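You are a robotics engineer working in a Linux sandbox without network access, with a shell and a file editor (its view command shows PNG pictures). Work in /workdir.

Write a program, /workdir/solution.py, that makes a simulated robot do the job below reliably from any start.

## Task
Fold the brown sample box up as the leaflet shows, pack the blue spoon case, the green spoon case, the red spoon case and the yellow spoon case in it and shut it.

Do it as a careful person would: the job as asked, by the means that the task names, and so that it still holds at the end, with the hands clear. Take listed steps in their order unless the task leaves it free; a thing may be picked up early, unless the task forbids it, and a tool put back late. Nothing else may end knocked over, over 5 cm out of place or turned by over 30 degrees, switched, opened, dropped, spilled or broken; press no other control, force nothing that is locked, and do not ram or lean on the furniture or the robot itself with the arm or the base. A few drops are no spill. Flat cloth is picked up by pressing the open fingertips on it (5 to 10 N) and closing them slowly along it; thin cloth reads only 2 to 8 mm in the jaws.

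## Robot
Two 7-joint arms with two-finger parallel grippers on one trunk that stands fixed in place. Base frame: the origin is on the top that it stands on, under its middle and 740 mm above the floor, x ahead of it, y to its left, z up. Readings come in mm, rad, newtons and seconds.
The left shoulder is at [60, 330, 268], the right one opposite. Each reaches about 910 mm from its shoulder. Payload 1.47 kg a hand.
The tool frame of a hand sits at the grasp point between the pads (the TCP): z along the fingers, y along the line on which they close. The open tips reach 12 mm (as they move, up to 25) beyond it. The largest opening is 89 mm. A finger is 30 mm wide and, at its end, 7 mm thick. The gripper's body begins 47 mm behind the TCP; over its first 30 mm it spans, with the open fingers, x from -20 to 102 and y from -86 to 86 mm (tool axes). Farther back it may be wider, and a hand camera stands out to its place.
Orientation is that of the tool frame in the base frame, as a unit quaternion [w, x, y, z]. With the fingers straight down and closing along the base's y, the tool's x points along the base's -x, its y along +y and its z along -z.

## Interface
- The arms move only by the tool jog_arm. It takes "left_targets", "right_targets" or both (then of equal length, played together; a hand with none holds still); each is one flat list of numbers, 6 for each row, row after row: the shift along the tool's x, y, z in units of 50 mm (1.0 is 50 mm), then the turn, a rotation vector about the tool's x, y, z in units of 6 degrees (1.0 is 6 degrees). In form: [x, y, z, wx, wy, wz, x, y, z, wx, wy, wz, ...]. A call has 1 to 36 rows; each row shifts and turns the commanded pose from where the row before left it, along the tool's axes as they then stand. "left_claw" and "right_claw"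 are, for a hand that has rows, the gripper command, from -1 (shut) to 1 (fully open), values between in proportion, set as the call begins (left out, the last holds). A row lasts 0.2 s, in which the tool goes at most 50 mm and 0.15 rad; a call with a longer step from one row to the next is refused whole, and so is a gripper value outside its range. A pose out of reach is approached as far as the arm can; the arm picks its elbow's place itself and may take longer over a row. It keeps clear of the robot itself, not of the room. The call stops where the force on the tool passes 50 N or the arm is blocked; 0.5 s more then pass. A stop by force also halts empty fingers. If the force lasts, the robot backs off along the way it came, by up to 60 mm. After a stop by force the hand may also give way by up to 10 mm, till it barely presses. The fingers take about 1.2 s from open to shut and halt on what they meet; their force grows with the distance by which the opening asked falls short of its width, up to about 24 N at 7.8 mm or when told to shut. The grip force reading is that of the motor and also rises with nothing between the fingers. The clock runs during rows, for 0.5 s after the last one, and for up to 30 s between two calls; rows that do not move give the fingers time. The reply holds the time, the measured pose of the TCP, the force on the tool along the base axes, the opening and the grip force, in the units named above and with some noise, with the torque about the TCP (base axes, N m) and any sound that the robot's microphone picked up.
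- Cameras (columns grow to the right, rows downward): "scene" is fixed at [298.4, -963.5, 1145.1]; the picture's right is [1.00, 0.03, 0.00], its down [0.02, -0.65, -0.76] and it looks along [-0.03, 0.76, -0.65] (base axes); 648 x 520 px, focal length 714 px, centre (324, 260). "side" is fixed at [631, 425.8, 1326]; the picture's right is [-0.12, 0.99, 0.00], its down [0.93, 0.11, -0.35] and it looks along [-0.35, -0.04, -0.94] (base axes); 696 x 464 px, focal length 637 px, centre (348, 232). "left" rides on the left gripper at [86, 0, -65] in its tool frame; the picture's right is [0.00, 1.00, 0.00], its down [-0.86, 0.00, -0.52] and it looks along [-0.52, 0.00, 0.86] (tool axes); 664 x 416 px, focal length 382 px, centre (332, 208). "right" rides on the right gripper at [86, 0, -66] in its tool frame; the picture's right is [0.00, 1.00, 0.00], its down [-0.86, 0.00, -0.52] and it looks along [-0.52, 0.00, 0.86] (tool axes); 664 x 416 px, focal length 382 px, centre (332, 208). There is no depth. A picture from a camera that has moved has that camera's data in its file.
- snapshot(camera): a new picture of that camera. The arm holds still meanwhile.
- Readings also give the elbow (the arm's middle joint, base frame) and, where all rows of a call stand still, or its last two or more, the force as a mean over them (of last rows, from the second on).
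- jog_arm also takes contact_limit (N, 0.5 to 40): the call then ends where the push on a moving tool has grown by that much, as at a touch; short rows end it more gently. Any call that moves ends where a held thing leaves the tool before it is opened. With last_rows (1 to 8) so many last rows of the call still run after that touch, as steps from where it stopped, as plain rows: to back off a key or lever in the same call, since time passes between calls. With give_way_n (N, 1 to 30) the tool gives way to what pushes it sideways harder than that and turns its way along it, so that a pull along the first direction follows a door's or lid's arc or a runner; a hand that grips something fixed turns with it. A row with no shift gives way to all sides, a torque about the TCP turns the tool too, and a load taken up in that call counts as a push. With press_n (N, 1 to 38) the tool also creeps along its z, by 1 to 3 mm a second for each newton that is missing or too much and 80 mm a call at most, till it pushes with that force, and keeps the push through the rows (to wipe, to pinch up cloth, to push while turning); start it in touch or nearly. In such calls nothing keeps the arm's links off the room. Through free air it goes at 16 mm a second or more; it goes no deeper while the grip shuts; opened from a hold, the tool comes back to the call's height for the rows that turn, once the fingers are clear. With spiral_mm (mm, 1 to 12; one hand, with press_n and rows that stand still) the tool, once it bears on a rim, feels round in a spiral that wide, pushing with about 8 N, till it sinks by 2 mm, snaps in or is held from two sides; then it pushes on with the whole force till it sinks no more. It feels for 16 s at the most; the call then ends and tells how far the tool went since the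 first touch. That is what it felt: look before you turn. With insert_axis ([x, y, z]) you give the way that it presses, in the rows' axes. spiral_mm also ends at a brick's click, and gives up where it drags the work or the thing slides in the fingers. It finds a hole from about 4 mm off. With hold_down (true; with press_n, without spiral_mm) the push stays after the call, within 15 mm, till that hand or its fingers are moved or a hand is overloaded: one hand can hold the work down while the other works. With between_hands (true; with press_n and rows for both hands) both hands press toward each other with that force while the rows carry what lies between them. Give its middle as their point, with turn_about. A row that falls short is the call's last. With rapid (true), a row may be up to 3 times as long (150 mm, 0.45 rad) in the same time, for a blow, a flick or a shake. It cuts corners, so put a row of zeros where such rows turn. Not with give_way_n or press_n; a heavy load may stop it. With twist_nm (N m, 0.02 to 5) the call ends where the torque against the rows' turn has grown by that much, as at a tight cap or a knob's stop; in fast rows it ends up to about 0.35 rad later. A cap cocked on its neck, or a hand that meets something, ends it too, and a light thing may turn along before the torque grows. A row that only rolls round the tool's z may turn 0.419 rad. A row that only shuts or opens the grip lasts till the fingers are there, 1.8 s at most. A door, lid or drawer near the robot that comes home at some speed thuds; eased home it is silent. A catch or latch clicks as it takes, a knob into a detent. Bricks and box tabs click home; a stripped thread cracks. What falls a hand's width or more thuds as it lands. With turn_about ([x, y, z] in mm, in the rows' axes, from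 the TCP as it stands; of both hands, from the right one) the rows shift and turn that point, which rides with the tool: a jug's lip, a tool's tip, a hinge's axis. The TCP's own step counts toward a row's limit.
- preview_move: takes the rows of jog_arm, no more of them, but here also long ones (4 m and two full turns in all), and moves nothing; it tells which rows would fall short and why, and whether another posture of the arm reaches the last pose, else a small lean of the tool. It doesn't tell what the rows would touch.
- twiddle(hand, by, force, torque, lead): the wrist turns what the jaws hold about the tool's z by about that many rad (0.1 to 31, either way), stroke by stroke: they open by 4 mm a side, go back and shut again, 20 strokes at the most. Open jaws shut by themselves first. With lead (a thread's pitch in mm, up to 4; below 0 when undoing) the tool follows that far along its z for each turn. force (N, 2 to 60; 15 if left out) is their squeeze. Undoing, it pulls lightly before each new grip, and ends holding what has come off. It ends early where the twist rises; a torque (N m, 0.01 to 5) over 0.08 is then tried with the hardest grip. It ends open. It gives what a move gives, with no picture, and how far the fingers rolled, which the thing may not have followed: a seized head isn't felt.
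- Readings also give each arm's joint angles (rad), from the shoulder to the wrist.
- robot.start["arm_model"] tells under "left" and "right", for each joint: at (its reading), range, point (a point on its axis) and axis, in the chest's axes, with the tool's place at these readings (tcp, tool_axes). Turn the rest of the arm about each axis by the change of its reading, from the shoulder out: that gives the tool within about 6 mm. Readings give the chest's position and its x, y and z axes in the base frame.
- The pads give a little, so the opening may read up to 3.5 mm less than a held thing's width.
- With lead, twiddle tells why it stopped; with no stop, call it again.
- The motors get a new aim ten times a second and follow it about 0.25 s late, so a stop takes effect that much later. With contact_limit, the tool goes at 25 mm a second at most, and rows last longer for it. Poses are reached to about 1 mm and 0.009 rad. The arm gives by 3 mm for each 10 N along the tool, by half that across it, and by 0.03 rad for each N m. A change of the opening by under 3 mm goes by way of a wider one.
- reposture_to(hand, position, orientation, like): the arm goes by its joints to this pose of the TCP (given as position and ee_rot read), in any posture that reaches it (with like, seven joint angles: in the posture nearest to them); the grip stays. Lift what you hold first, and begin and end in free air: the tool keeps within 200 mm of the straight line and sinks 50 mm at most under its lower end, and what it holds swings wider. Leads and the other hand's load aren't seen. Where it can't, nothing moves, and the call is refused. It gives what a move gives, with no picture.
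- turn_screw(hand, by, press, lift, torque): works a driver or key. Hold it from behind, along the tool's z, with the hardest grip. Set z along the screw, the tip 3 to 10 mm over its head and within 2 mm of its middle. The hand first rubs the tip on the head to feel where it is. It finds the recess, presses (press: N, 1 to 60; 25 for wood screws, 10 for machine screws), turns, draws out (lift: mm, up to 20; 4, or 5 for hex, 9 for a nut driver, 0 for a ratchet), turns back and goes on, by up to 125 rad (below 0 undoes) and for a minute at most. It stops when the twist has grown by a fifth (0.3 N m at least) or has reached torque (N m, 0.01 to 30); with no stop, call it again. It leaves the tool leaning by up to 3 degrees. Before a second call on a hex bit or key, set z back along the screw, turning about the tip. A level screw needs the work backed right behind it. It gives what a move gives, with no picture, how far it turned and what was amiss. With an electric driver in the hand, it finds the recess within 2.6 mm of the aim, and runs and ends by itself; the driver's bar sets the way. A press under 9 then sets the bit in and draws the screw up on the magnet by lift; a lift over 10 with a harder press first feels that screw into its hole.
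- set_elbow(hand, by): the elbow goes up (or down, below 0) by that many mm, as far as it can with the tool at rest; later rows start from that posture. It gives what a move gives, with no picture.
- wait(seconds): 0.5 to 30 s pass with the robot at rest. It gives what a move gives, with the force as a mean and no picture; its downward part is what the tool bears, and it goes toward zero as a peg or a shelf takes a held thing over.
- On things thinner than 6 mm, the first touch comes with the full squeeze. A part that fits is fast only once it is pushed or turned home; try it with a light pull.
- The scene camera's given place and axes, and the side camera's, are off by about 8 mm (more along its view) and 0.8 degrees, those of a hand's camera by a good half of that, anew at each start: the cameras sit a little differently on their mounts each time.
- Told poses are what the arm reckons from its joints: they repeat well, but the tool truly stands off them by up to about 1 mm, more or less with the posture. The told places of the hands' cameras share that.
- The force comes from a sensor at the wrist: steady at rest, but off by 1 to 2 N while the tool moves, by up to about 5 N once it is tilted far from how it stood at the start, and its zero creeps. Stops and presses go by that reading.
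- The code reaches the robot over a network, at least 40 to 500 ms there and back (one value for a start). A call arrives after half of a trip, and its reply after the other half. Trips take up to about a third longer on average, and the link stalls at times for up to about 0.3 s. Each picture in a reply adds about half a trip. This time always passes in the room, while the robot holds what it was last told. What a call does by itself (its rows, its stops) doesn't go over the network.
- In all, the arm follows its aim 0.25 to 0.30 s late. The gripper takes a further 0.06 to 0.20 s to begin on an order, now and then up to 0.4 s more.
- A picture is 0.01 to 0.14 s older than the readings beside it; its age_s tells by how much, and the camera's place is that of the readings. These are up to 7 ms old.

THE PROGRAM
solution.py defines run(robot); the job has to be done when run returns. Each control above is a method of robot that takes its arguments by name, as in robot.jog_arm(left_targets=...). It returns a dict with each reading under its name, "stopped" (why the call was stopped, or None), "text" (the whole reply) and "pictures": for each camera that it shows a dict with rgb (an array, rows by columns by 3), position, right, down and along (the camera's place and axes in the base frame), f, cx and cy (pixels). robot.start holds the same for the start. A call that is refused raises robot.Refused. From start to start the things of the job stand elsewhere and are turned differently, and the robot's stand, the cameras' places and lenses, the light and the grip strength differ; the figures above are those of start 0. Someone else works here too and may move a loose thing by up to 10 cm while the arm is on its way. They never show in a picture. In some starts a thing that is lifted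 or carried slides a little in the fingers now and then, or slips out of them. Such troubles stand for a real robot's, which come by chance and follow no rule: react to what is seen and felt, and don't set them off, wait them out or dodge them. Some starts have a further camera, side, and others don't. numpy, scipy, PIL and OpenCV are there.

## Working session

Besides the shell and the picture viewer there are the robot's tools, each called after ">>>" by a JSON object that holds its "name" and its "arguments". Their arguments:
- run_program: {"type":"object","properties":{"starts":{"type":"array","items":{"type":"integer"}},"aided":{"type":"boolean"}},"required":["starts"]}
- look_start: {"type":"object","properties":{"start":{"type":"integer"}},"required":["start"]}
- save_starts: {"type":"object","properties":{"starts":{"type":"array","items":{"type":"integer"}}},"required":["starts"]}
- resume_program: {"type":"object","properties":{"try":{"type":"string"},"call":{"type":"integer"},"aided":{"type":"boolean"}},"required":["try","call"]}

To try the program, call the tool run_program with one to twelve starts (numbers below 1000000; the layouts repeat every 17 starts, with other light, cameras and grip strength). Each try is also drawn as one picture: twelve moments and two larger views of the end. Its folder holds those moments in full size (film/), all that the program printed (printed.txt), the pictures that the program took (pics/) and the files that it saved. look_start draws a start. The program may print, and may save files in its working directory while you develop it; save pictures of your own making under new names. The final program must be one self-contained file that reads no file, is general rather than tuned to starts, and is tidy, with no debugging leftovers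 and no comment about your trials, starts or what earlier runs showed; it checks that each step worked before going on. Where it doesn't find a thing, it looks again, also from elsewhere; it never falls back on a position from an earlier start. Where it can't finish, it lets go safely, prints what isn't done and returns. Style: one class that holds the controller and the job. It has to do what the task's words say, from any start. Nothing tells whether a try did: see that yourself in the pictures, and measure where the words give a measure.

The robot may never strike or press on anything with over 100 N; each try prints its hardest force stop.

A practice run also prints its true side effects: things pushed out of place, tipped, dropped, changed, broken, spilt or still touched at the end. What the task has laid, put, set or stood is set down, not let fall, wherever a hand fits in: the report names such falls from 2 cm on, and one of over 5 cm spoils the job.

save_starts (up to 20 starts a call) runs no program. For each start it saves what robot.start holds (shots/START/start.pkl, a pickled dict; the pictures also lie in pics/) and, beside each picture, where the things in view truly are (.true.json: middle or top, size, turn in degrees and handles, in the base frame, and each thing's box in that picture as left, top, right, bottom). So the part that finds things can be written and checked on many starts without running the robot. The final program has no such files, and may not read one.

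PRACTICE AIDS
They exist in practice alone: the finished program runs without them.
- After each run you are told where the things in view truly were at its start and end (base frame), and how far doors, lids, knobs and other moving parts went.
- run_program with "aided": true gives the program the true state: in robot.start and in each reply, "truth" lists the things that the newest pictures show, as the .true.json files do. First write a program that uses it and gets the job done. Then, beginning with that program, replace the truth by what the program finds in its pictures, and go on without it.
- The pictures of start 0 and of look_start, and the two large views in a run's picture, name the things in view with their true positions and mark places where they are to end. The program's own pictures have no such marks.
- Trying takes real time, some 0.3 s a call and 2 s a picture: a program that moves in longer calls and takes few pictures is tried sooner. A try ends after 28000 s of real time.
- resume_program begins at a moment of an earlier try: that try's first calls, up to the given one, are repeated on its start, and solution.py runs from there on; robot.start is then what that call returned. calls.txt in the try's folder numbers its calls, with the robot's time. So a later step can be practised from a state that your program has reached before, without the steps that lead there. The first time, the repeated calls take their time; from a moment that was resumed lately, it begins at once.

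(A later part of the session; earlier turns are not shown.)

```bash
cd /workdir && cat src/g_job.py
```

```text
    # ------------------------------------------------------------------ the job

    def survey(self):
        """Look round the table, find the box and the cases, and map what else stands there."""
        self.grip(dict.fromkeys(HANDS, 0))
        triples = []
        for hand, gain in self.views(AREA):
            triples.append(self.stereo(hand))
            if gain < .05 or len(triples) > 7:
                break
        shots = [triple[0] for triple in triples]
        self.balance(shots)
        if self.search(shots) < .4:
            self.find_box()
        self.fit(shots, reaches=(24, 12, 6))
        self.spot_cases(shots, HUES)
        self.map_room(triples)
        self.map_room(triples + self.calibrate(shots))
        self.find_cases(set(HUES) - set(self.spot_cases(shots, HUES)))

    def calibrate(self, shots=()):
        """Find how each hand's camera sits from pictures of the box from several sides; gives those pictures."""
        outline = spread(self.place, edges(self.folds)) * (1, 1, 0)
        triples = [self.stereo(hand) for hand in HANDS
                   for _, gain in itertools.islice(self.views(outline, [hand], again=.5), 2) if gain > .25]
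        own = [triple[0] for triple in triples]
        share = self.fit([*shots, *own], list(self.folds), (12, 12, 6, 4), calibrate=True)
        self.calibrated = len(own) == 4 and share > .6
        return triples

    def loose(self):
        """The creases whose angles the box's silhouette tells."""
        held = ROLLED if self.folds.get('inner wall', 0) > 80 else ()
        return [name for name, angle in self.folds.items() if name not in held and not ('ear' in name and angle > 70)]

    def lid_height(self, state=()):
        folds = {**self.folds, **dict(state)}
        return lid_end(folds.get('back wall', 0), folds.get('lid', 0))[2]

    def look(self, hands, states=({},), strides=(), doubt=0.0, **options):
        """Fit the box to new pictures, in the best of some states of its creases; raises if it is not seen there."""
        high = [hand for hand in hands if self.aim[hand][0][2] > max(map(self.lid_height, states)) + 40]
        shots, known = [self.snap(hand) for hand in high or hands], (self.place, self.folds)
        self.scan(shots, states, strides)
        start = self.place, self.folds
        share = self.fit(shots, self.loose(), doubt=doubt, **options)
        if share < .8 and not strides:  # it may have been shoved farther than that fit reaches
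            near, (self.place, self.folds) = (self.place, self.folds), start
            wide = self.fit(shots, self.loose(), (24, 12, 6, 4), doubt=doubt)
            if wide < share + .12:
                self.place, self.folds = near
            else:
                share = wide
        if share < (.55 if strides else .45):
            self.place, self.folds = known
            raise Trouble('the box is not where it was')

    def confirm(self, hands, slack=10.0):
        """Make sure that the box has stayed in its place, as far as these hands' cameras show it."""
        place, back, tall = self.place, {hand: [self.aim[hand]] for hand in hands}, self.lid_height() > 60
        if tall:
            self.overlook(hands)
        self.look(hands, doubt=1.0, slack=slack, reaches=(12, 6, 4) if slack > 5 else (6, 4))
        if norm((self.place - place) * (1, 1, 2)) > 15:
            raise Trouble('the box has moved')
        if tall:
            self.jog(back, step=25)

    def locate(self, hands=HANDS, states=()):
        """Find the box again after it may have moved."""
        states = [{}, *states, *outcomes('back wall') * bool(self.lid_height() > 60)]
        try:
            self.overlook(hands)
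            self.look(hands, states, STRIDES, reaches=(24, 12, 6, 4))
        except Trouble:
            self.find_box(states)

    def find_box(self, states=({},)):
        """Look for the box from where the hands are, then from elsewhere."""
        place, folds, shots = self.place, self.folds, []
        near = [self.discs(spread(place, edges(folds, spacing=80)) * (1, 1, 0), 60)] if self.calibrated else []
        for hand, _ in itertools.chain([(hand, 0) for hand in HANDS],
                                       *(itertools.islice(self.views(area), 5) for area in [*near, AREA])):
            shots = shots[-3:] + [self.snap(hand)]
            if len(shots) > 1 and self.search(shots) > .3:
                found = []
                for self.place in [place] * len(near) + [self.place + UP * turn for turn in (0, 90, 180, 270)]:
                    self.folds = folds
                    found.append((self.scan(shots, states, STRIDES) * (1 if found else 1.03), self.place, self.folds))
                _, self.place, self.folds = max(found, key=lambda option: option[0])
                if self.fit(shots, self.loose(), (24, 12, 6, 4)) > .6:
                    return
            self.place, self.folds = place, folds
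        raise Trouble('the box is nowhere to be seen')

    def find_cases(self, colours):
        """Look for cases, first round the others and then all over the table."""
        near = [self.discs(np.array(list(self.cases.values())) * (1, 1, 0), 80)] if self.cases else []
        views = itertools.chain(*(itertools.islice(self.views(area), 4) for area in near),
                                itertools.islice(self.views(AREA), 9))
        while colours:
            hand, _ = next(views, (None, 0))
            if not hand:
                break
            colours = colours - set(self.spot_cases([self.snap(hand)], colours))
        if colours - set(self.cases):
            raise Trouble('a case is nowhere to be seen: ' + ', '.join(colours))

    def attempt(self, steps):
        """Do the next step in the way that has most room, or move the box where there is none."""
        name, stances, act = steps[0]
        self.find_cases(set(HUES) - set(self.cases) - self.done)
        if name in HUES and self.note_packed(name):
            return
        if name == 'back wall' and self.folds.get(name, 0) > 30:
            return self.done.add(name)
        if name in HUES and (self.tries[name] == 5 or not self.grasps(name)):
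            self.draw_out(name)
        for _ in range(10):
            margins, options = self.leeway(name, stances(name), self.place[None], enough=99)
            ranked = sorted((self.effort(*option) - 4 * min(margin, 20), number)
                            for number, (margin, option) in enumerate(zip(margins[:, 0], options)) if margin > 0)
            if ranked and not self.is_barred(self.place[None])[0]:
                for _, number in np.roll(ranked[:4], -(self.tries[name] // 2), axis=0):
                    with suppress(NoWay):
                        return act(name, *options[int(number)])
                self.barred.append(self.place)
            self.move_box(steps)
            if not self.calibrated:
                self.calibrate()
        raise Trouble('the box does not come to a place where the %s can be reached' % name)

    def effort(self, way, hand):
        """How far the arms have to turn to take up a stance."""
        return sum(5 * abs(self.posture(name, *stack([placed(self.place, poses[0])]))[1][0] - self.joints(name)).sum()
                   for name, poses in ((hand, way.work), (OTHER[hand], way.hold)) if poses)

    def withdraw(self):
        """Let go and rise, whatever the hands were doing; a hand that holds the box down goes last."""
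        for hand in sorted(HANDS, key=lambda hand: -self.gap(hand)):
            with suppress(Trouble):
                if 1 < self.gap(hand) < 45 and self.aim[hand][0][2] < HOVER - 1:
                    self.grip({hand: self.gap(hand) + 16})
                self.let_go([hand])

    def make_do(self, name):
        """Where a step has no place, keep less room round the arms, then put it off; tells if anything was left."""
        self.daring = (self.daring + 5) % 15
        if not self.daring:
            self.waiting.add(name)
        if self.steps()[0][0] in self.waiting:
            self.waiting = set()
            return False
        return True

    def recover(self, name, trouble):
        """Get ready for another try at a step."""
        self.tries[name] += 1
        if self.tries[name] > 8:
            raise trouble
        print('Trying the %s again: %s.' % (name, trouble))
        self.withdraw()
        self.locate(HANDS, outcomes(name) + outcomes(self.steps()[0][0]) * (name == 'back wall'))
        self.barred = [self.place] if self.tries[name] == 4 else []

    def run(self):
        try:
            self.survey()
            while steps := self.steps():
                steps = steps if self.done else self.opening(steps)
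                name = steps[0][0]
                try:
                    self.attempt(steps)
                    self.barred, self.daring, self.waiting = [], 0, set()
                except (Trouble, self.robot.Refused) as trouble:
                    if not (isinstance(trouble, NoPlace) and self.make_do(name)):
                        self.recover(name, trouble)
            print('The box is folded, packed and shut.')
        except Exception as trouble:
            print('Not done: %s (%s).' % (', '.join(step[0] for step in self.steps()), trouble))
            self.withdraw()
            with suppress(Trouble):
                self.overlook()
```

```bash
cd /workdir && cat src/f_ops.py
```

```text
    def move_box(self, steps):
        """Slide the box by one leg of its way to a place that suits the next steps."""
        failed = []
        self.grip(dict.fromkeys(HANDS, 0))
        while True:
            plan = self.plan_move(steps, failed)
            later = [placed(place, above(plan.pose, z)) for place in plan.leg[::-2] for z in (0, HOVER)]
            with suppress(NoWay):
                self.travel({plan.hand: placed(self.place, above(plan.pose, HOVER))}, later)
                break
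            failed.append(plan.layer)
        self.confirm([plan.hand])
        (self.slide if self.done else self.drag)(plan.hand, plan.pose, plan.leg)
        self.let_go()
        self.locate([plan.hand])

    def slide(self, hand, pose, leg):
        """Pinch a wall and lead the box through these places, as far as the elbow keeps its posture."""
        self.pinch(hand, pose, 6 if 'front wall' in self.done else 1.5)
        pose = moved(pose, UP)
        for first in range(1, len(leg), 3):
            self.jog({hand: [placed(place, pose) for place in leg[first:first + 3]]}, step=14)
            self.place = leg[first:first + 3][-1]
            if norm(self.force(hand)[:2]) > 12:
                raise Trouble('the box is stuck')
            if self.gap(hand) < 1:
                raise Trouble('the box has slipped out of the fingers')
            if norm(self.posture(hand, *stack([self.aim[hand]]))[0][3][0] - self.last[hand + '_elbow']) > 130:
                break

    def drag(self, hand, pose, leg):
        """Press the open fingers on the flat blank and draw it a stretch along these places; it lags behind them."""
        self.grip({hand: DRAG_GAP})
        self.press(hand, pose, 11)
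        for self.place in [*leg[1:8], leg[:8][-1]]:
            with suppress(Trouble):  # fingers that catch end only this step
                self.go(hand, [level(pose, self.aim[hand][0][2])], step=14, limit=22)
            self.bear(hand, 11)

    # ------------------------------------------------------------------ touching the box

    def begin(self, way, hand):
        """Bring both hands over their first poses and make sure of the box's place."""
        self.grip(dict.fromkeys(HANDS, 0))
        self.travel({name: placed(self.place, above(poses[0], HOVER))
                     for name, poses in ((hand, way.work), (OTHER[hand], way.hold))})
        self.confirm(HANDS)

    def descend(self, hand, *poses):
        """Come straight down to a pose and go on through any further ones; a touch on the way stops the hand."""
        self.go(hand, [above(poses[0], self.aim[hand][0][2]), above(poses[0], min(HOVER, self.aim[hand][0][2]))])
        self.tare(hand)
        self.go(hand, poses, step=5, limit=7)

    def bear(self, hand, newtons):
        """Bring the downward push of a hand to about this force."""
        for _ in range(9):
            missing = newtons - self.force(hand)[2]
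            if -8 < missing < 3:
                return
            self.nudge(hand, -UP * np.clip(missing / 4, -3, 4), step=1)
        if self.force(hand)[2] < .7 * newtons:
            raise Trouble('the %s hand finds nothing to press on' % hand)

    def press(self, hand, pose, newtons):
        self.descend(hand, moved(pose, 7 * UP))
        self.go(hand, [moved(pose, UP)], step=1)
        self.bear(hand, newtons)

    def pinch(self, hand, pose, thickness):
        """Take hold of standing card that is at least this thick."""
        self.grip({hand: 24})
        self.descend(hand, moved(pose, -32 * pose[1][:, 2]), pose)
        self.grip({hand: 0})
        if not thickness < self.gap(hand) < thickness + 8:
            raise Trouble('the %s hand has not got the card' % hand)

    def let_go(self, hands=HANDS):
        """Open a pinch, ease off a press and rise."""
        low = [hand for hand in hands if self.aim[hand][0][2] < HOVER - 1]
        self.grip({hand: 24 for hand in hands if 1 < self.gap(hand) < 18})
        if low:
            self.jog({hand: [moved(self.aim[hand], -10 * self.aim[hand][1][:, 2])] for hand in low}, step=5)
            self.rise(low)

    def catch_edge(self, hand, at, out, length, angle, newtons):
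        """Set the fingertips on the table beside a low panel and push them against its edge."""
        self.descend(hand, at(length + 12, 4))
        self.go(hand, [at(length + 12, -.6)], step=.8)
        for _ in range(3):
            if self.force(hand)[2] < 1:
                self.nudge(hand, -.6 * UP)
        self.nudge(hand, -(6.5 + length * (1 - cos(angle))) * out, step=1)
        for _ in range(7):
            missing = newtons - self.force(hand) @ out
            if missing > 1.5:
                self.nudge(hand, -out * min(3, missing / 3), step=.5)

    def prise(self, hand, name, at, out, length, resting):
        """Catch the edge of a low panel by friction and bend its crease so far that it stays off the table."""
        for newtons in (12, 14, 10):
            self.catch_edge(hand, at, out, length, resting, newtons)
            angles = [resting] + [angle for angle in (9, 20, 34, 50) if angle > resting + 4]
            for angle, goal in zip(angles, angles[1:]):
                start, edge = self.aim[hand], [out * cos(a) + UP * sin(a) for a in np.linspace(angle, goal, 6)]
                push = self.force(hand) @ edge[0]
                if push < 1.5:
                    break
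                inward = np.clip((newtons - push) / 4, -1.5, 1.5) * edge[0]
                self.jog({hand: [moved(start, yaw(self.place[2]) @ (length * (edge[k] - edge[0]) - inward * k / 5))
                                 for k in range(1, 6)]})
            self.nudge(hand, 10 * (out + UP))
            self.go(hand, [at(length + 14, 45), above(at(length + 14, 45), HOVER)])
            resting = self.folds[name] = max(resting, 15 if push >= 1.5 else angle / 5)
            self.confirm([hand], slack=6)  # the push may have shifted the box
            if push >= 1.5:
                return
        raise Trouble('the edge slips off the fingers')

    def settle(self, name, least):
        """Rise, see how a crease stands, and note its step as done if it is bent far enough."""
        self.let_go()
        if name in ('back wall', 'lid'):
            self.overlook()
        self.look(HANDS, outcomes(name))
        if self.folds[name] < least:
            raise Trouble('the %s stands at only %.0f degrees' % (name, self.folds[name]))
        self.done.add(name)

    # ------------------------------------------------------------------ the steps

    def crease(self, name, way, hand):
        """Lift a side, a wing or the flap and fold it right over, so that it springs back to upright."""
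        at, length = way.at, way.length
        self.begin(way, hand)
        self.press(OTHER[hand], way.hold[0], 27)
        self.confirm([hand], slack=3)
        if self.folds.get(name, 0) < 25:
            self.prise(hand, name, at, way.out, length, max(0, self.folds.get(name, 0)))
        self.go(hand, [at(length + 14, 45), at(length + 14, 3)], step=15)
        radius, last = (33, 171) if 'side' in name else (28, 168 if 'wing' in name else 152)
        edge = length - 2.5 * ('wing' in name)
        path = [at(edge * cos(a) + 8, max(3, edge * sin(a) - 14.5)) for a in range(20, 81, 10)]
        path += [at(radius * cos(a) + 1.5 * sin(a) + 6.5 * min(1, (180 - a) / 30), 1.5 + radius * sin(a) - 1.5 * cos(a))
                 for a in np.linspace(90, last, 10)]
        self.go(hand, path, step=6, rest=SETTING // 3 if 'wing' in name else 1)
        self.nudge(hand, 60 * UP, step=15)
        self.settle(name, 58 if name == 'flap' else 65)

    def tuck_ear(self, name, way, hand):
        """Sweep an ear round into the box, so that it springs back to square."""
        self.begin(way, hand)
        self.press(OTHER[hand], way.hold[0], 20)
        self.confirm([hand], slack=3)
        self.descend(hand, way.path[0])
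        self.go(hand, way.path[1:], rest=SETTING if 'back' in name else 1)
        self.go(hand, way.path[-2:-10:-2])
        self.settle(name, 55)

    def roll_front(self, name, way, hand):
        """Stand the front wall up, roll its top over the ears, pinch the inner wall home and press its tabs in."""
        at, pad = way.at, way.pad
        self.begin(way, hand)
        self.press(OTHER[hand], way.hold[0], 27)
        self.confirm([hand], slack=3)
        if self.folds.get(name, 0) < 15:
            self.lift_front(hand, way)
        if self.folds[name] < 70:
            self.go(hand, [at(167, 110), at(167, 58)], gap=40)
            self.go(hand, [at(129, 68), at(99, 78)], step=6)
            self.go(hand, [pad(*point) for point in OVER_THE_TOP], gap=OVER_THE_TOP[0][2], step=6)
        else:
            last = pad(*OVER_THE_TOP[-1])
            self.go(hand, [above(last, HOVER), last], gap=OVER_THE_TOP[0][2], step=20)
        for way_down in (DOWN_INSIDE, DOWN_INSIDE[3:], DOWN_INSIDE[3:]):
            for point in way_down:
                self.bear(OTHER[hand], 25)
                self.steer(hand, pad(*point), gap=point[2], step=3)
                if self.force(hand)[2] > 35:
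                    raise Trouble('the inner wall jams')
            # The inner wall's edge has to ride over the floor, so the shutting fingers draw it up a little.
            for u, height in ((61, 5), (64, 8), (66, 11), (67, 15), (67, 20), (66, 26)):
                if self.gap(hand) > 12:
                    self.go(hand, [at(u, height)], gap=0, step=2, rest=3)
            thickness = self.gap(hand)
            self.grip({hand: 24 if thickness < 12 else 40})
            if thickness < 12:
                break
        if not 6 < thickness < 12:
            raise Trouble('the front wall is %.0f mm thick' % thickness)
        self.folds.update(ROLLED)
        self.let_go([hand])
        self.grip({hand: 0})
        self.confirm([hand], slack=6)
        self.press(hand, at(63.5, 52), 30)
        self.settle(name, 80)
        if not self.clicks and self.tries[name] < 2:
            self.done.remove(name)
            raise Trouble('the tabs did not click home')

    def lift_front(self, hand, way):
        """Prise the inner wall's edge up, take it and bend the front wall once, so that it stays off the table."""
        at, raised = way.at, sum(self.folds.get(name, 0) for name in ('front wall', 'wall top', 'inner wall'))
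        if raised < 30:
            self.prise(hand, 'wall top', way.edge, U, 52, max(0, raised))
        self.go(hand, [above(at(149, 40), self.aim[hand][0][2]), at(149, 40)], gap=60, rest=4)
        self.descend(hand, at(149, 1.5))
        # The outer finger rises with the edge, which would stick on it if it went level.
        self.go(hand, [at(85 + 52 * cos(a), max(2, 52 * sin(a) - 18)) for a in (20, 30, 40, 50)], step=4)
        self.go(hand, [at(114, 22)], gap=0, rest=5)
        if not 1.5 < self.gap(hand) < 9:
            raise Trouble('the inner wall did not stand up between the fingers')
        self.go(hand, [at(67 + 47 * cos(a), 21 + 47 * sin(a)) for a in range(10, 91, 10)] + [at(73, 62)], step=5)
        self.go(hand, [at(75, 74)], gap=40, rest=3)
        self.go(hand, [at(85, 110), at(167, 110)])
        self.folds.update({'front wall': 34.0, 'wall top': 26.0, 'inner wall': 6.0})
        self.confirm([hand], slack=6)

    def pack(self, colour, way, hand):
        """Set a case down in its place in the box."""
        self.carry(colour, way.grasp, way.work[0], (6, 10, 0) if way.slot[0] < 0 else (0, 3.5, -3.5))
        self.cases[colour] = spread(self.place, way.slot[None])[0] + UP * (self.place[2] + 90)
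        self.spot_cases([self.snap(hand)], [colour])
        if not self.note_packed(colour):
            raise Trouble('the %s case lies outside the box' % colour)
        self.vacant.append(way.grasp.case)

    def draw_out(self, colour):
        """Take a case by its ends, as its sides cannot be got at, and set it down where a packed one stood."""
        others = np.reshape([case for name, case in self.cases.items() if name != colour], (-1, 3))
        spots = [spot for spot in self.vacant if np.all(norm((others - spot)[:, :2]) > 70)]
        for spot, grasp, turn in itertools.product(spots, self.grasps(colour, CASE_LENGTH), (90, -90)):
            goal = placed(spot + UP * turn, grasp.held)
            if self.can_grasp(grasp.hand, goal, CASE_LENGTH):
                self.carry(colour, grasp, goal)
                self.cases[colour] = spot
                return
        raise Trouble('the %s case cannot be reached' % colour)

    def carry(self, colour, grasp, goal, asides=()):
        """Take a case and set it down; if that fails, put it back.

        With offsets along u at which it may come down, the goal is a pose of the box frame.
        """
        def target():
            return placed(self.place, goal) if asides else goal

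        hand, taken = grasp.hand, self.take(colour, grasp)
        self.load[hand] = 12.0
        try:
            self.rise([hand])
            self.travel({hand: above(target(), HOVER)}, [target()])
            if asides:
                self.confirm([hand])
            self.set_down(colour, hand, target(), asides or (0,))
        except Trouble as trouble:
            if self.gap(hand) > 10:
                self.put_back(colour, hand, taken)
            raise Trouble(str(trouble))
        finally:
            self.load[hand] = 0.0
        self.rise([hand])

    def put_back(self, colour, hand, pose):
        """Set the held case down where it was taken or, if the arm cannot get there, on whatever is under it."""
        with suppress(Trouble):
            self.rise([hand])
            self.travel({hand: above(pose, HOVER)})
            return self.set_down(colour, hand, pose, (0, 4, -4))
        if self.gap(hand) > 10:
            self.touch_down(hand, level(self.aim[hand], pose[0][2] - 3))
            self.grip({hand: self.gap(hand) + 8})

    def touch_down(self, hand, pose):
        """Go down toward a pose till the hand or its load touches something; gives the height that is left."""
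        with suppress(Trouble):
            self.jog({hand: [pose]}, step=5, limit=6)
        return self.pose(hand)[0][2] - pose[0][2]

    def take(self, colour, grasp):
        """Look at a case from close by and shut the fingers on it; gives the pose in which it was taken."""
        hand, play = grasp.hand, GRASP_PLAY / (2 if self.tries[colour] % 4 == 2 else 1)
        self.grip(dict.fromkeys(HANDS, 0))
        self.travel({hand: self.approach(grasp.pose)}, [grasp.pose])
        self.grip({hand: grasp.width + play})
        if not self.spot_cases([self.snap(hand)], [colour]) and self.tries[colour] % 2 == 0:
            del self.cases[colour]
            raise Trouble('the %s case is not where it was' % colour)
        shift = self.cases[colour] - grasp.case
        shift[2] = wrap(shift[2], 180)
        if abs(shift).max() > 12:
            raise Trouble('the %s case has moved' % colour)
        pose = placed(grasp.case * (1, 1, 0) + shift, moved(grasp.pose, grasp.case * (-1, -1, 0)))
        del self.cases[colour]
        self.jog({hand: [self.approach(pose), moved(pose, -30 * pose[1][:, 2])]}, step=20)
        if 2 < self.touch_down(hand, pose) < 9:  # a finger may rest on a neighbour or on a rim
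            self.grip({hand: grasp.width + 5})
            self.touch_down(hand, pose)
        if self.pose(hand)[0][2] > pose[0][2] + 7:
            raise Trouble('the fingers do not get down beside the %s case' % colour)
        self.grip({hand: 0})
        if not 14 < self.gap(hand) < grasp.width + 5:
            self.grip({hand: grasp.width + play})
            raise Trouble('the %s case is not in the fingers' % colour)
        return pose

    def note_packed(self, colour):
        """Note a case as packed if it lies within the box's walls."""
        spot = (self.cases[colour] - self.place) * (1, 1, 0) @ yaw(self.place[2])
        if 'front wall' in self.done and -58 < spot[0] < 50 and abs(spot[1]) < 80:
            self.packed.append(spot)
            self.done.add(colour)
        return colour in self.done

    def set_down(self, colour, hand, pose, asides):
        """Lower the held case, at the first offset where it gets down, shift it to its place and let go of it."""
        for aside in asides:
            start = moved(pose, aside * heading(self.place[2]))
            self.jog({hand: [above(self.aim[hand], HOVER), above(start, HOVER)]})
            if self.gap(hand) > 10:
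                self.touch_down(hand, moved(start, -UP))
            if self.gap(hand) <= 10:
                raise Trouble('the case has slipped out')
            height = self.pose(hand)[0][2]
            if height < pose[0][2] + (13 if self.tries[colour] < 2 else 22):  # at last it may lie on another case
                if aside:
                    across = [level(start, height + 1.5), level(pose, height + 1.5), level(pose, height)]
                    self.jog({hand: across}, step=2)
                return self.grip({hand: self.gap(hand) + 8})
        raise Trouble('something is in the way of the case')

    def raise_back(self, name, way, hand):
        """Lift the lid by its flap, then push it up till the back wall stands, which creases both."""
        self.begin(way, hand)
        self.pinch(OTHER[hand], way.hold[0], 6)
        self.confirm([hand], slack=3)
        if self.lid_height() < 50:
            self.descend(hand, way.ears[0])
            self.go(hand, way.ears[1:], step=10)  # ears that stick out would block the wall
            self.rise([hand])
        if self.lid_height() < 25:
            self.done.remove('flap')  # it has to be creased anew if it cannot be taken
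            self.pinch(hand, way.pinch[0], 1.5)
            self.done.add('flap')
            self.go(hand, way.pinch[1:] + way.pinch[-2:3:-1], step=10)
            self.grip({hand: 30})
            self.jog({hand: [moved(self.aim[hand], -56 * self.aim[hand][1][:, 2])]})
            self.folds.update({'back wall': 7.0, 'lid': 8.0})
        self.go(hand, [above(way.work[2], 135)], gap=0)
        self.descend(hand, way.work[2])
        self.go(hand, way.push, step=10)
        self.go(hand, [moved(pose, -3 * U) for pose in way.push[-4:4:-2]])
        self.nudge(hand, -40 * U)
        self.settle(name, 18)

    def shut_lid(self, name, way, hand):
        """Push the lid over against a hand that stops the box, tuck the flap in with that hand, press the lid home."""
        other, press, stop = OTHER[hand], way.press, way.stop
        self.begin(way, hand)
        self.grip({hand: 84, other: 80})
        self.descend(other, way.hold[0])
        self.go(other, [stop(69, 33.5)], step=5)
        self.descend(hand, way.work[0])
        self.go(hand, way.push, step=10)
        self.go(hand, [press(55, -15), press(62, -5), press(68)], step=5)
        self.go(other, [stop(92, 35), stop(92, 98), stop(76, 93)], step=10)
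        self.go(other, [stop(67, 80), stop(59, 73), stop(53, 68)], step=3)
        self.go(hand, [press(76)], step=1.5, limit=12)
        self.go(other, [stop(80, 72), stop(90, 85)], step=8)
        for angle in (80, 84, 87, 90, 92):
            self.go(hand, [press(angle)], step=1.5)
            if self.force(hand)[2] > 12:
                raise Trouble('the lid jams at %d degrees' % angle)
        self.last = self.robot.wait(seconds=5)
        self.nudge(hand, 12 * UP - 2 * U, step=2)
        self.nudge(hand, 40 * UP - 20 * U, step=6)
        self.settle(name, 84)
```

```bash
cd /workdir && cat src/e_plan.py
```

```text
    # ------------------------------------------------------------------ the ways to do each step

    def steps(self):
        """What is still to do, in its order: a name, a function for its stances and one that does it.

        A step that keeps failing waits till the end of its stage; one that has no place lets another fold go first.
        """
        stages = [(['left side', 'right side'], self.crease_stances, self.crease),
                  ([name for name in PANELS if 'ear' in name], self.ear_stances, self.tuck_ear),
                  (['front wall'], self.front_stances, self.roll_front),
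                  (['left wing', 'right wing', 'flap'], self.crease_stances, self.crease),
                  (HUES, self.case_stances, self.pack),
                  (['back wall'], self.back_stances, self.raise_back),
                  (['lid'], self.lid_stances, self.shut_lid)]
        steps = [(name, stances, act) for names, stances, act in stages
                 for name in sorted(names, key=lambda name: self.tries[name] // 3) if name not in self.done]
        ready = steps[:1] + [step for step in steps if step[0] in NEEDS and self.done.issuperset(NEEDS[step[0]])]
        first = [step for step in ready if step[0] not in self.waiting][:1]
        return sorted(steps, key=lambda step: step not in first)

    def crease_stances(self, name):
        _, crease, out, corners = PANELS[name]
        along, length = np.cross(UP, out), ((corners - np.array(crease)) @ out[:2]).max()
        ways = []
        for shift in (0,) if 'wing' in name else (0, -32, 32):
            origin = np.r_[crease, 0] + along * shift
            for camera, other in itertools.product((along, -along), repeat=2):
                at = upright(origin, out, camera)
                hold = holding(origin - out * (114 if name == 'flap' else 140), -out, other)
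                ways.append(stance([at(length + 14, 0), at(-28, 8)], [hold], at=at, out=out, length=length))
        return ways

    def ear_stances(self, name):
        _, crease, out, _ = PANELS[name]
        side = V * np.sign(crease[1])
        sweep = []
        for angle in np.linspace(-50, 159 if 'front' in name else 165, 18):
            face = out * sin(angle) + side * cos(angle)
            sweep.append(out * 63.5 + side * 91.5 + UP * 16 + 36 * (out * cos(angle) - side * sin(angle))
                         + face * (1.5 + 15 * abs(face[0]) + 12 * abs(face[1])))
        ways, back = [], unit(-out - side)
        for camera in (out, -out):
            path = [tip_pose(point, -UP, camera) for point in sweep]
            holds = [holding(U * shift - side * 50, -side, other) for shift in (0, -25, 25) for other in (U, -U)]
            holds += [holding(-behind * out - aside * side, away, other * np.cross(UP, away))
                      for behind, aside, away in ((15, 38, back), (100, 35, back), (100, 0, -out)) for other in (1, -1)]
            ways += [stance(path[::5] + path[-1:], [hold], path=path) for hold in holds]
        return ways

    def front_stances(self, name):
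        ways = []
        for side in (V, -V):
            def pad(u, z, gap, lean, side=side):
                return tip_pose(u * U + 30 * side + z * UP - gap / 2 * rising(lean), leaning(U, lean), side, gap)

            edge, at = upright(113.5 * U + 15 * side, U, side), upright(30 * side, U, side)
            ways.append(stance([edge(66, 0), at(167, 110), pad(*DOWN_INSIDE[0]), at(56, 8)],
                               [holding(-25 * U - 48 * side, -U, -side)], gaps=(40, 0), edge=edge, at=at, pad=pad))
        return ways

    def grasps(self, colour, width=CASE_WIDTH):
        """For each hand, the most upright ways to take a case across: the poses in which it is taken and set down."""
        found = []
        for lean, tilt, turn, hand in itertools.product((0, 15, -15, 28, -28, 40, -40), (0, 8, -8), (0, 180), HANDS):
            frame = self.cases[colour] + UP * (turn + 90 * (width == CASE_LENGTH))
            tips = (-8 * sin(lean), 0, GRASP_HEIGHT + 15 * abs(sin(lean)) + 30 * abs(sin(tilt)))
            held, taken = (tip_pose(tips, leaning(U, lean) + V * sin(a), U, width) for a in (0, tilt))
            pose = placed(frame, taken)
            if self.can_grasp(hand, pose, width):
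                stretched = self.posture(hand, *stack([pose]))[2][0] < 10
                found.append(SimpleNamespace(hand=hand, width=width, case=self.cases[colour], pose=pose, held=held,
                                             slant=abs(lean) + 2 * abs(tilt) + 20 * stretched))
        return [grasp for grasp in found
                if all(grasp.slant <= rival.slant for rival in found if rival.hand == grasp.hand)]

    def can_grasp(self, hand, pose, width):
        poses = stack([pose, self.approach(pose), above(pose, HOVER)])
        return self.room(hand, *poses, width + GRASP_PLAY, LINK_BALLS).min() > 0

    @staticmethod
    def approach(grasp):
        return above(moved(grasp, -90 * grasp[1][:, 2]), HOVER)

    def case_stances(self, name):
        ways = []
        space = norm((SLOTS[:, None] - np.reshape(self.packed, (-1, 3))) * (1, .7, 0)).min(1, initial=44)
        space[2:] -= space[:2] == 44  # on each side the back place is filled first
        for grasp in self.grasps(name):
            for slot, turn in itertools.product(SLOTS[space == space.max()], (90, -90)):
                pose = placed(slot + UP * turn, moved(grasp.held, -UP))
                if pose[1][1, 2] * slot[1] > -5:
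                    ways.append(stance([pose], gaps=(44, 0), hands=[grasp.hand], grasp=grasp, slot=slot))
        return ways

    def back_stances(self, name):
        ways, flap = [], np.clip(self.folds.get('flap', 70), 60, 80)
        for camera, other in itertools.product((V, -V), repeat=2):
            pinch = [tip_pose(LID_PIVOT + 169.5 * rising(angle) + 14 * rising(flap + .9 * angle),
                              leaning(U, flap + .9 * angle - 90), camera) for angle in range(0, 46, 5)]
            push = [pushing(LID_PIVOT + (169 - angle / 12) * rising(angle), 30 - max(0, angle - 50) / 2, camera, 25)
                    for angle in [12, *range(20, 96, 5)]]
            ears = [tip_pose((u, v, 22), -UP, camera) for v in (40, -40) for u in (-102, -70, -102)]
            ways.append(stance([pinch[0], pinch[-1], moved(push[0], -32 * U), push[8], push[-1], ears[1], ears[4]],
                               [tip_pose(PINCH, -UP, other)], gaps=(24, 24), ears=ears, pinch=pinch, push=push))
        return ways

    def lid_stances(self, name):
        def stop(u, z):
            pose = tip_pose((u, 0, z), leaning(U, 22), U, 80)
            return moved(pose, 15 * pose[1][:, 0])

        ways = []
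        for camera in (V, -V):
            def press(lid, u=3.5, camera=camera):
                pose = tip_pose((u, 0, 48.5 + ((u + 66.5) * cos(lid) + 1.5) / sin(lid)), leaning(-U, 30), camera, 84)
                return moved(pose, -42 * rising(150))

            push = []
            for angle in np.linspace(16, 68, 14):
                share = np.clip((2 * angle - 60) / 50, 0, 1)
                end = lid_end(angle, angle)
                low = pushing(end, 30, camera, 27, 84)
                high = pushing(end - 36.5 * rising(2 * angle) + 1.5 * rising(2 * angle - 90), 30, camera, 0, 84)
                push.append(moved(low, share * (high[0] - low[0])))
            ways.append(stance([moved(push[0], -20 * U), push[7], press(90)],
                               [stop(81, 33.5), stop(92, 98), stop(53, 68)],
                               gaps=(84, 80), push=push, press=press, stop=stop))
        return ways

    # ------------------------------------------------------------------ where a step can be done

    def arm_at(self, hand, poses, gap, places):
        """For each place of the box: the least margin of an arm that comes down through these poses, and its balls."""
        poses = [above(poses[0], HOVER), *poses]
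        points, turns = stack(poses)
        points = spread(places, points)
        turns = (yaw(places[:, 2])[:, None] @ turns).reshape(-1, 3, 3)
        passing = np.tile(np.arange(len(poses)) > 1, len(places))
        links, joints, margin = self.posture(hand, points.reshape(-1, 3), turns, passing)
        balls = self.balls(hand, links, gap)
        margin = np.minimum(margin, self.clearance(hand, balls)).reshape(points.shape[:2])
        margin = np.where(points[..., 2] < 32, np.minimum(margin, self.support(points) - 10), margin).min(1)
        joints = joints.reshape(*points.shape[:2], 7)
        margin[np.any((abs(joints - joints[:, :1])[..., 6] > 3) & (joints[..., 5] > .3), axis=1)] = -99
        return margin + self.daring, balls.reshape(*points.shape[:2], *balls.shape[1:])

    def leeway(self, name, ways, places, enough=25):
        """The margin of each way and hand for a step at each place of the box, till one has enough; and the options."""
        options = [(way, hand) for way in ways for hand in way.hands]
        margins = np.full((len(options) + 1, len(places)), -99.0)
        limit = np.minimum(self.support(places) - 60, 40)
        if family(name):
            points = spread(places, edges(self.folds, family(name)))
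            free = np.minimum(self.off_robot(points), self.off_things(points) - 2 + self.daring)
            limit = np.minimum(limit, free.min(1))
        for row, (way, hand) in zip(margins, options):
            left = np.flatnonzero((limit > 0) & (margins.max(0) < enough))
            if len(left):
                margin, mine = self.arm_at(hand, way.work, way.gaps[0], places[left])
                keep = margin > 0
                left, margin, mine = left[keep], np.minimum(margin, limit[left])[keep], mine[keep]
            if len(left) and way.hold:
                held, theirs = self.arm_at(OTHER[hand], way.hold, way.gaps[1], places[left])
                margin = np.minimum(margin, held)
                for k in np.flatnonzero(margin > 0):
                    apart = self.apart(mine[k], theirs[k], hands=False)
                    margin[k] = min(margin[k], apart[:2, 0].min(), apart[:, 1:].min())
            if len(left):
                row[left] = margin
        return margins, options

    def is_barred(self, places):
        """Which places are near one where the step in hand has failed."""
        offs = places[:, None] - np.reshape(self.barred, (-1, 3))
        return np.any(np.hypot(norm(offs[..., :2]), 2 * wrap(offs[..., 2])) < 55, axis=1)

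    def off_robot(self, points):
        """How far points, and what lies under them, stay from the arms' feet and from the pole."""
        pole = norm(points[..., :2] - np.clip(points[..., :1], -25, 35) * (points[..., 2:] > 52) * (1, 0)) - 50
        return np.minimum(self.off_feet(points * (1, 1, 0)), pole)

    def off_things(self, points):
        cells = np.moveaxis((points - MAP_CORNER)[..., :2] / CELL, -1, 0)
        return ndimage.map_coordinates(self.ground, cells, order=1, mode='nearest')

    # ------------------------------------------------------------------ moving the box

    def handles(self):
        """Poses in which a hand can move the box: a pinch of a standing wall or, while there is none, a press."""
        if 'front wall' in self.done:
            return [tip_pose(PINCH + V * shift, -UP, camera) for camera in (V, -V) for shift in (-32, 32)]
        poses = []
        for name in [name for name in CREASED if name in self.done][:2]:
            _, crease, out, _ = PANELS[name]
            point, along = np.r_[crease, 18] + 24 * cos(self.folds[name]) * out, np.cross(UP, out)
            poses += [tip_pose(point + along * shift, -UP, camera) for camera in (along, -along)
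                      for shift in ((0,) if 'wing' in name else (-32, 32))]
        return poses or [tip_pose((u, v, CARD), -UP, camera, DRAG_GAP) for camera in (U, -U, V, -V)
                         for u, v in ((0, 0), (-165, 0), (25, 55), (25, -55))]

    def box_room(self, places, outline):
        """For each place, the box's margins to things, to the table's edges, and to the robot when raised and flat."""
        points = spread(places, outline)
        robot = self.off_robot(points)
        return np.c_[self.off_things(points).min(1) - 12 + self.daring / 2, self.support(points).min(1) / 2 + 50,
                     robot[:, outline[:, 2] > 15].min(1, initial=99) - 8, robot.min(1)]

    def way_out(self, places, shape, failed):
        """The costs and the predecessors of ways from the box's place; layer 0 is for a box that is let go."""
        here = np.argmin(norm(places - self.place))
        outline = np.r_[edges(self.folds, spacing=30 - self.daring), [0 * U, -175 * U]]
        *gaps, under = batched(lambda part: self.box_room(part, outline), places).T
        gaps = np.array(gaps)
        allowed = np.all(gaps > np.minimum(gaps[:, [here]] - 3, 0), axis=0)
        toll = 1 + np.maximum(20 - gaps, 0).sum(0) / 6 + 2 * np.maximum(-gaps[0], 0) + np.maximum(-under, 0) / 25
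        grips = list(itertools.product(HANDS, self.handles()))
        margins = np.full((len(grips) + 1, len(places)), -99.0)
        for row, (hand, pose) in zip(margins[1:], grips):
            gap = 24 if self.done else DRAG_GAP
            row[allowed] = batched(lambda part: self.arm_at(hand, [pose], gap, part)[0], places[allowed])
        margins[:, here] += 6  # the box is here already, so no error of getting here has to be allowed for
        margins[failed, here] = -99
        layers, nodes = margins > 2, np.arange(margins.size).reshape(margins.shape)
        links = [(*pair, 200 + 30 * np.maximum(10 - margin[layer], 0))
                 for layer, margin, own in zip(layers, margins, nodes)
                 for pair in itertools.permutations((nodes[0][layer], own[layer]))]
        cells = np.arange(len(places)).reshape(shape)
        for step in set(itertools.product((-1, 0, 1), repeat=3)) - {(0, 0, 0)}:
            onward = np.roll(cells, step, (0, 1, 2)).ravel()
            length = norm((places[onward] - places)[:, :2])
            layer, start = np.nonzero(layers[1:] & layers[1:, onward] & (length < 50) & (shape[2] > abs(step[2])))
            cost = np.hypot(length[start], 30 * step[2]) * np.maximum(toll[start], toll[onward[start]])
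            links.append((nodes[layer + 1, start], nodes[layer + 1, onward[start]], cost))
        first, second, cost = map(np.concatenate, zip(*links))
        graph = sparse.csr_matrix((cost, (first, second)), (layers.size, layers.size))
        costs, before = dijkstra(graph, indices=here, return_predecessors=True)
        return costs[:len(places)] + 60 * toll, before, grips

    def opening(self, steps):
        """The steps with that crease in front to which the flat blank is brought most easily, a side if it can be."""
        def cost(step):
            name, stances, _ = step
            extra = 300 * ('side' not in name) + 500 * (self.tries[name] // 3)
            with suppress(Trouble):
                near = self.leeway(name, stances(name), self.place[None])[0].max() > 0
                return extra + (0 if near else self.plan_move([step]).cost)
            return 1e6 + extra

        first = min((step for step in steps if step[0] in set(CREASED) - self.waiting), key=cost)
        return sorted(steps, key=lambda step: step is not first)

    def plan_move(self, steps, failed=()):
        """A way to where most of the next steps can be done: its cost, and its first grip and leg."""
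        x, y, angle = self.place
        turns = np.arange(0, 360 if self.done else 1, 10)  # a press cannot turn the flat blank
        places = grid(np.arange(x % 25 - 50, 600, 25), np.arange(y % 25 - 675, 675, 25), angle + turns)
        shape, places = places.shape[:3], places.reshape(-1, 3)
        costs, before, grips = self.way_out(places, shape, list(failed))
        goals = np.flatnonzero(np.isfinite(costs) & (before[:len(places)] >= 0) & ~self.is_barred(places))
        least = np.full(len(places), 25.0)
        for number, (name, stances, _) in enumerate(steps if self.done else steps[:1]):
            ways = stances(name)
            margin = batched(lambda part: self.leeway(name, ways, part)[0].max(0), places[goals])
            needed = 8 if number or not (margin > 1).any() else min(8, margin.max() - 1)
            if not (margin > needed).any():
                if not number:
                    raise NoPlace('there is no place for the box where the %s can be reached' % name)
                break
            least[goals] = np.minimum(least[goals], margin)
            goals = goals[margin > needed]
        way = [goals[np.argmin(costs[goals] - (40 if self.done else 10) * least[goals])]]
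        while before[way[0]] >= 0:
            way.insert(0, before[way[0]])
        layer = way[1] // len(places)
        leg = places[[node % len(places) for node in itertools.takewhile(lambda n: n // len(places) == layer, way[1:])]]
        leg[:, 2] = np.unwrap(leg[:, 2], period=360)
        leg[1:-1] = (leg[:-2] + 2 * leg[1:-1] + leg[2:]) / 4
        hand, pose = grips[layer - 1]
        return SimpleNamespace(cost=costs[way[-1]], layer=layer, hand=hand, pose=pose, leg=leg)
```

```bash
cd /workdir && cat runs/081_start208/printed.txt; echo ----; cat runs/081_start216/printed.txt; echo; cat runs/081_start212/printed.txt; cat runs/081_start213/printed.txt
```

```text
Trying the blue again: there is no free way for the arms.
Trying the green again: there is no free way for the arms.
Trying the green again: there is no free way for the arms.
Trying the green again: there is no free way for the arms.
Trying the red again: the red case cannot be reached.
Trying the red again: the red case cannot be reached.
Trying the red again: the red case cannot be reached.
Trying the yellow again: there is no free way for the arms.
Trying the yellow again: there is no free way for the arms.
Trying the yellow again: there is no free way for the arms.
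Trying the green again: there is no free way for the arms.
Trying the green again: there is no free way for the arms.
Trying the green again: the green case cannot be reached.
Trying the red again: the red case cannot be reached.
Trying the red again: the red case cannot be reached.
Trying the red again: the red case cannot be reached.
Trying the yellow again: there is no free way for the arms.
Trying the yellow again: there is no free way for the arms.
Trying the yellow again: the yellow case cannot be reached.
Trying the green again: there is no free way for the arms.
Trying the green again: there is no free way for the arms.
Not done: red, yellow, green, back wall, lid (there is no free way for the arms).
----
Trying the right side again: there is no place for the box where the right side can be reached.
Trying the right side again: there is no place for the box where the right side can be reached.
Trying the flap again: there is no place for the box where the flap can be reached.
Trying the right side again: there is no place for the box where the right side can be reached.
Trying the left wing again: the box does not come to a place where the left wing can be reached.
Trying the right side again: there is no place for the box where the right side can be reached.
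Trying the right side again: there is no place for the box where the right side can be reached.
Trying the right side again: there is no place for the box where the right side can be reached.
Trying the right side again: there is no place for the box where the right side can be reached.
Trying the left wing again: the box does not come to a place where the left wing can be reached.
Trying the left wing again: the box does not come to a place where the left wing can be reached.
Trying the right wing again: the box does not come to a place where the right wing can be reached.
Trying the right wing again: the box does not come to a place where the right wing can be reached.
Trying the right wing again: the box does not come to a place where the right wing can be reached.
Trying the right side again: stopped in row 2 (right hand): the force on the tool passed its limit at 56 N (the readings are from after the stop); the commanded pose is now the measured one.
Trying the right back ear again: the right back ear stands at only 31 degrees.
Trying the front wall again: the tabs did not click home.
Trying the front wall again: the tabs did not click home.
Trying the red again: there is no free way for the arms.
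Trying the red again: there is no free way for the arms.
Trying the red again: the red case is not in the fingers.
Trying the yellow again: there is no free way for the arms.
Trying the yellow again: there is no free way for the arms.
Trying the yellow again: there is no free way for the arms.
Trying the red again: there is no free way for the arms.
Trying the red again: there is no free way for the arms.
The box is folded, packed and shut.

Trying the red again: the right arm was refused its way: it found no way there; nothing moved.
The box is folded, packed and shut.
Trying the right side again: stopped in row 26 (left hand): the force on the tool passed its limit at 50 N (the readings are from after the stop); the commanded pose is now the measured one.
The box is folded, packed and shut.
```

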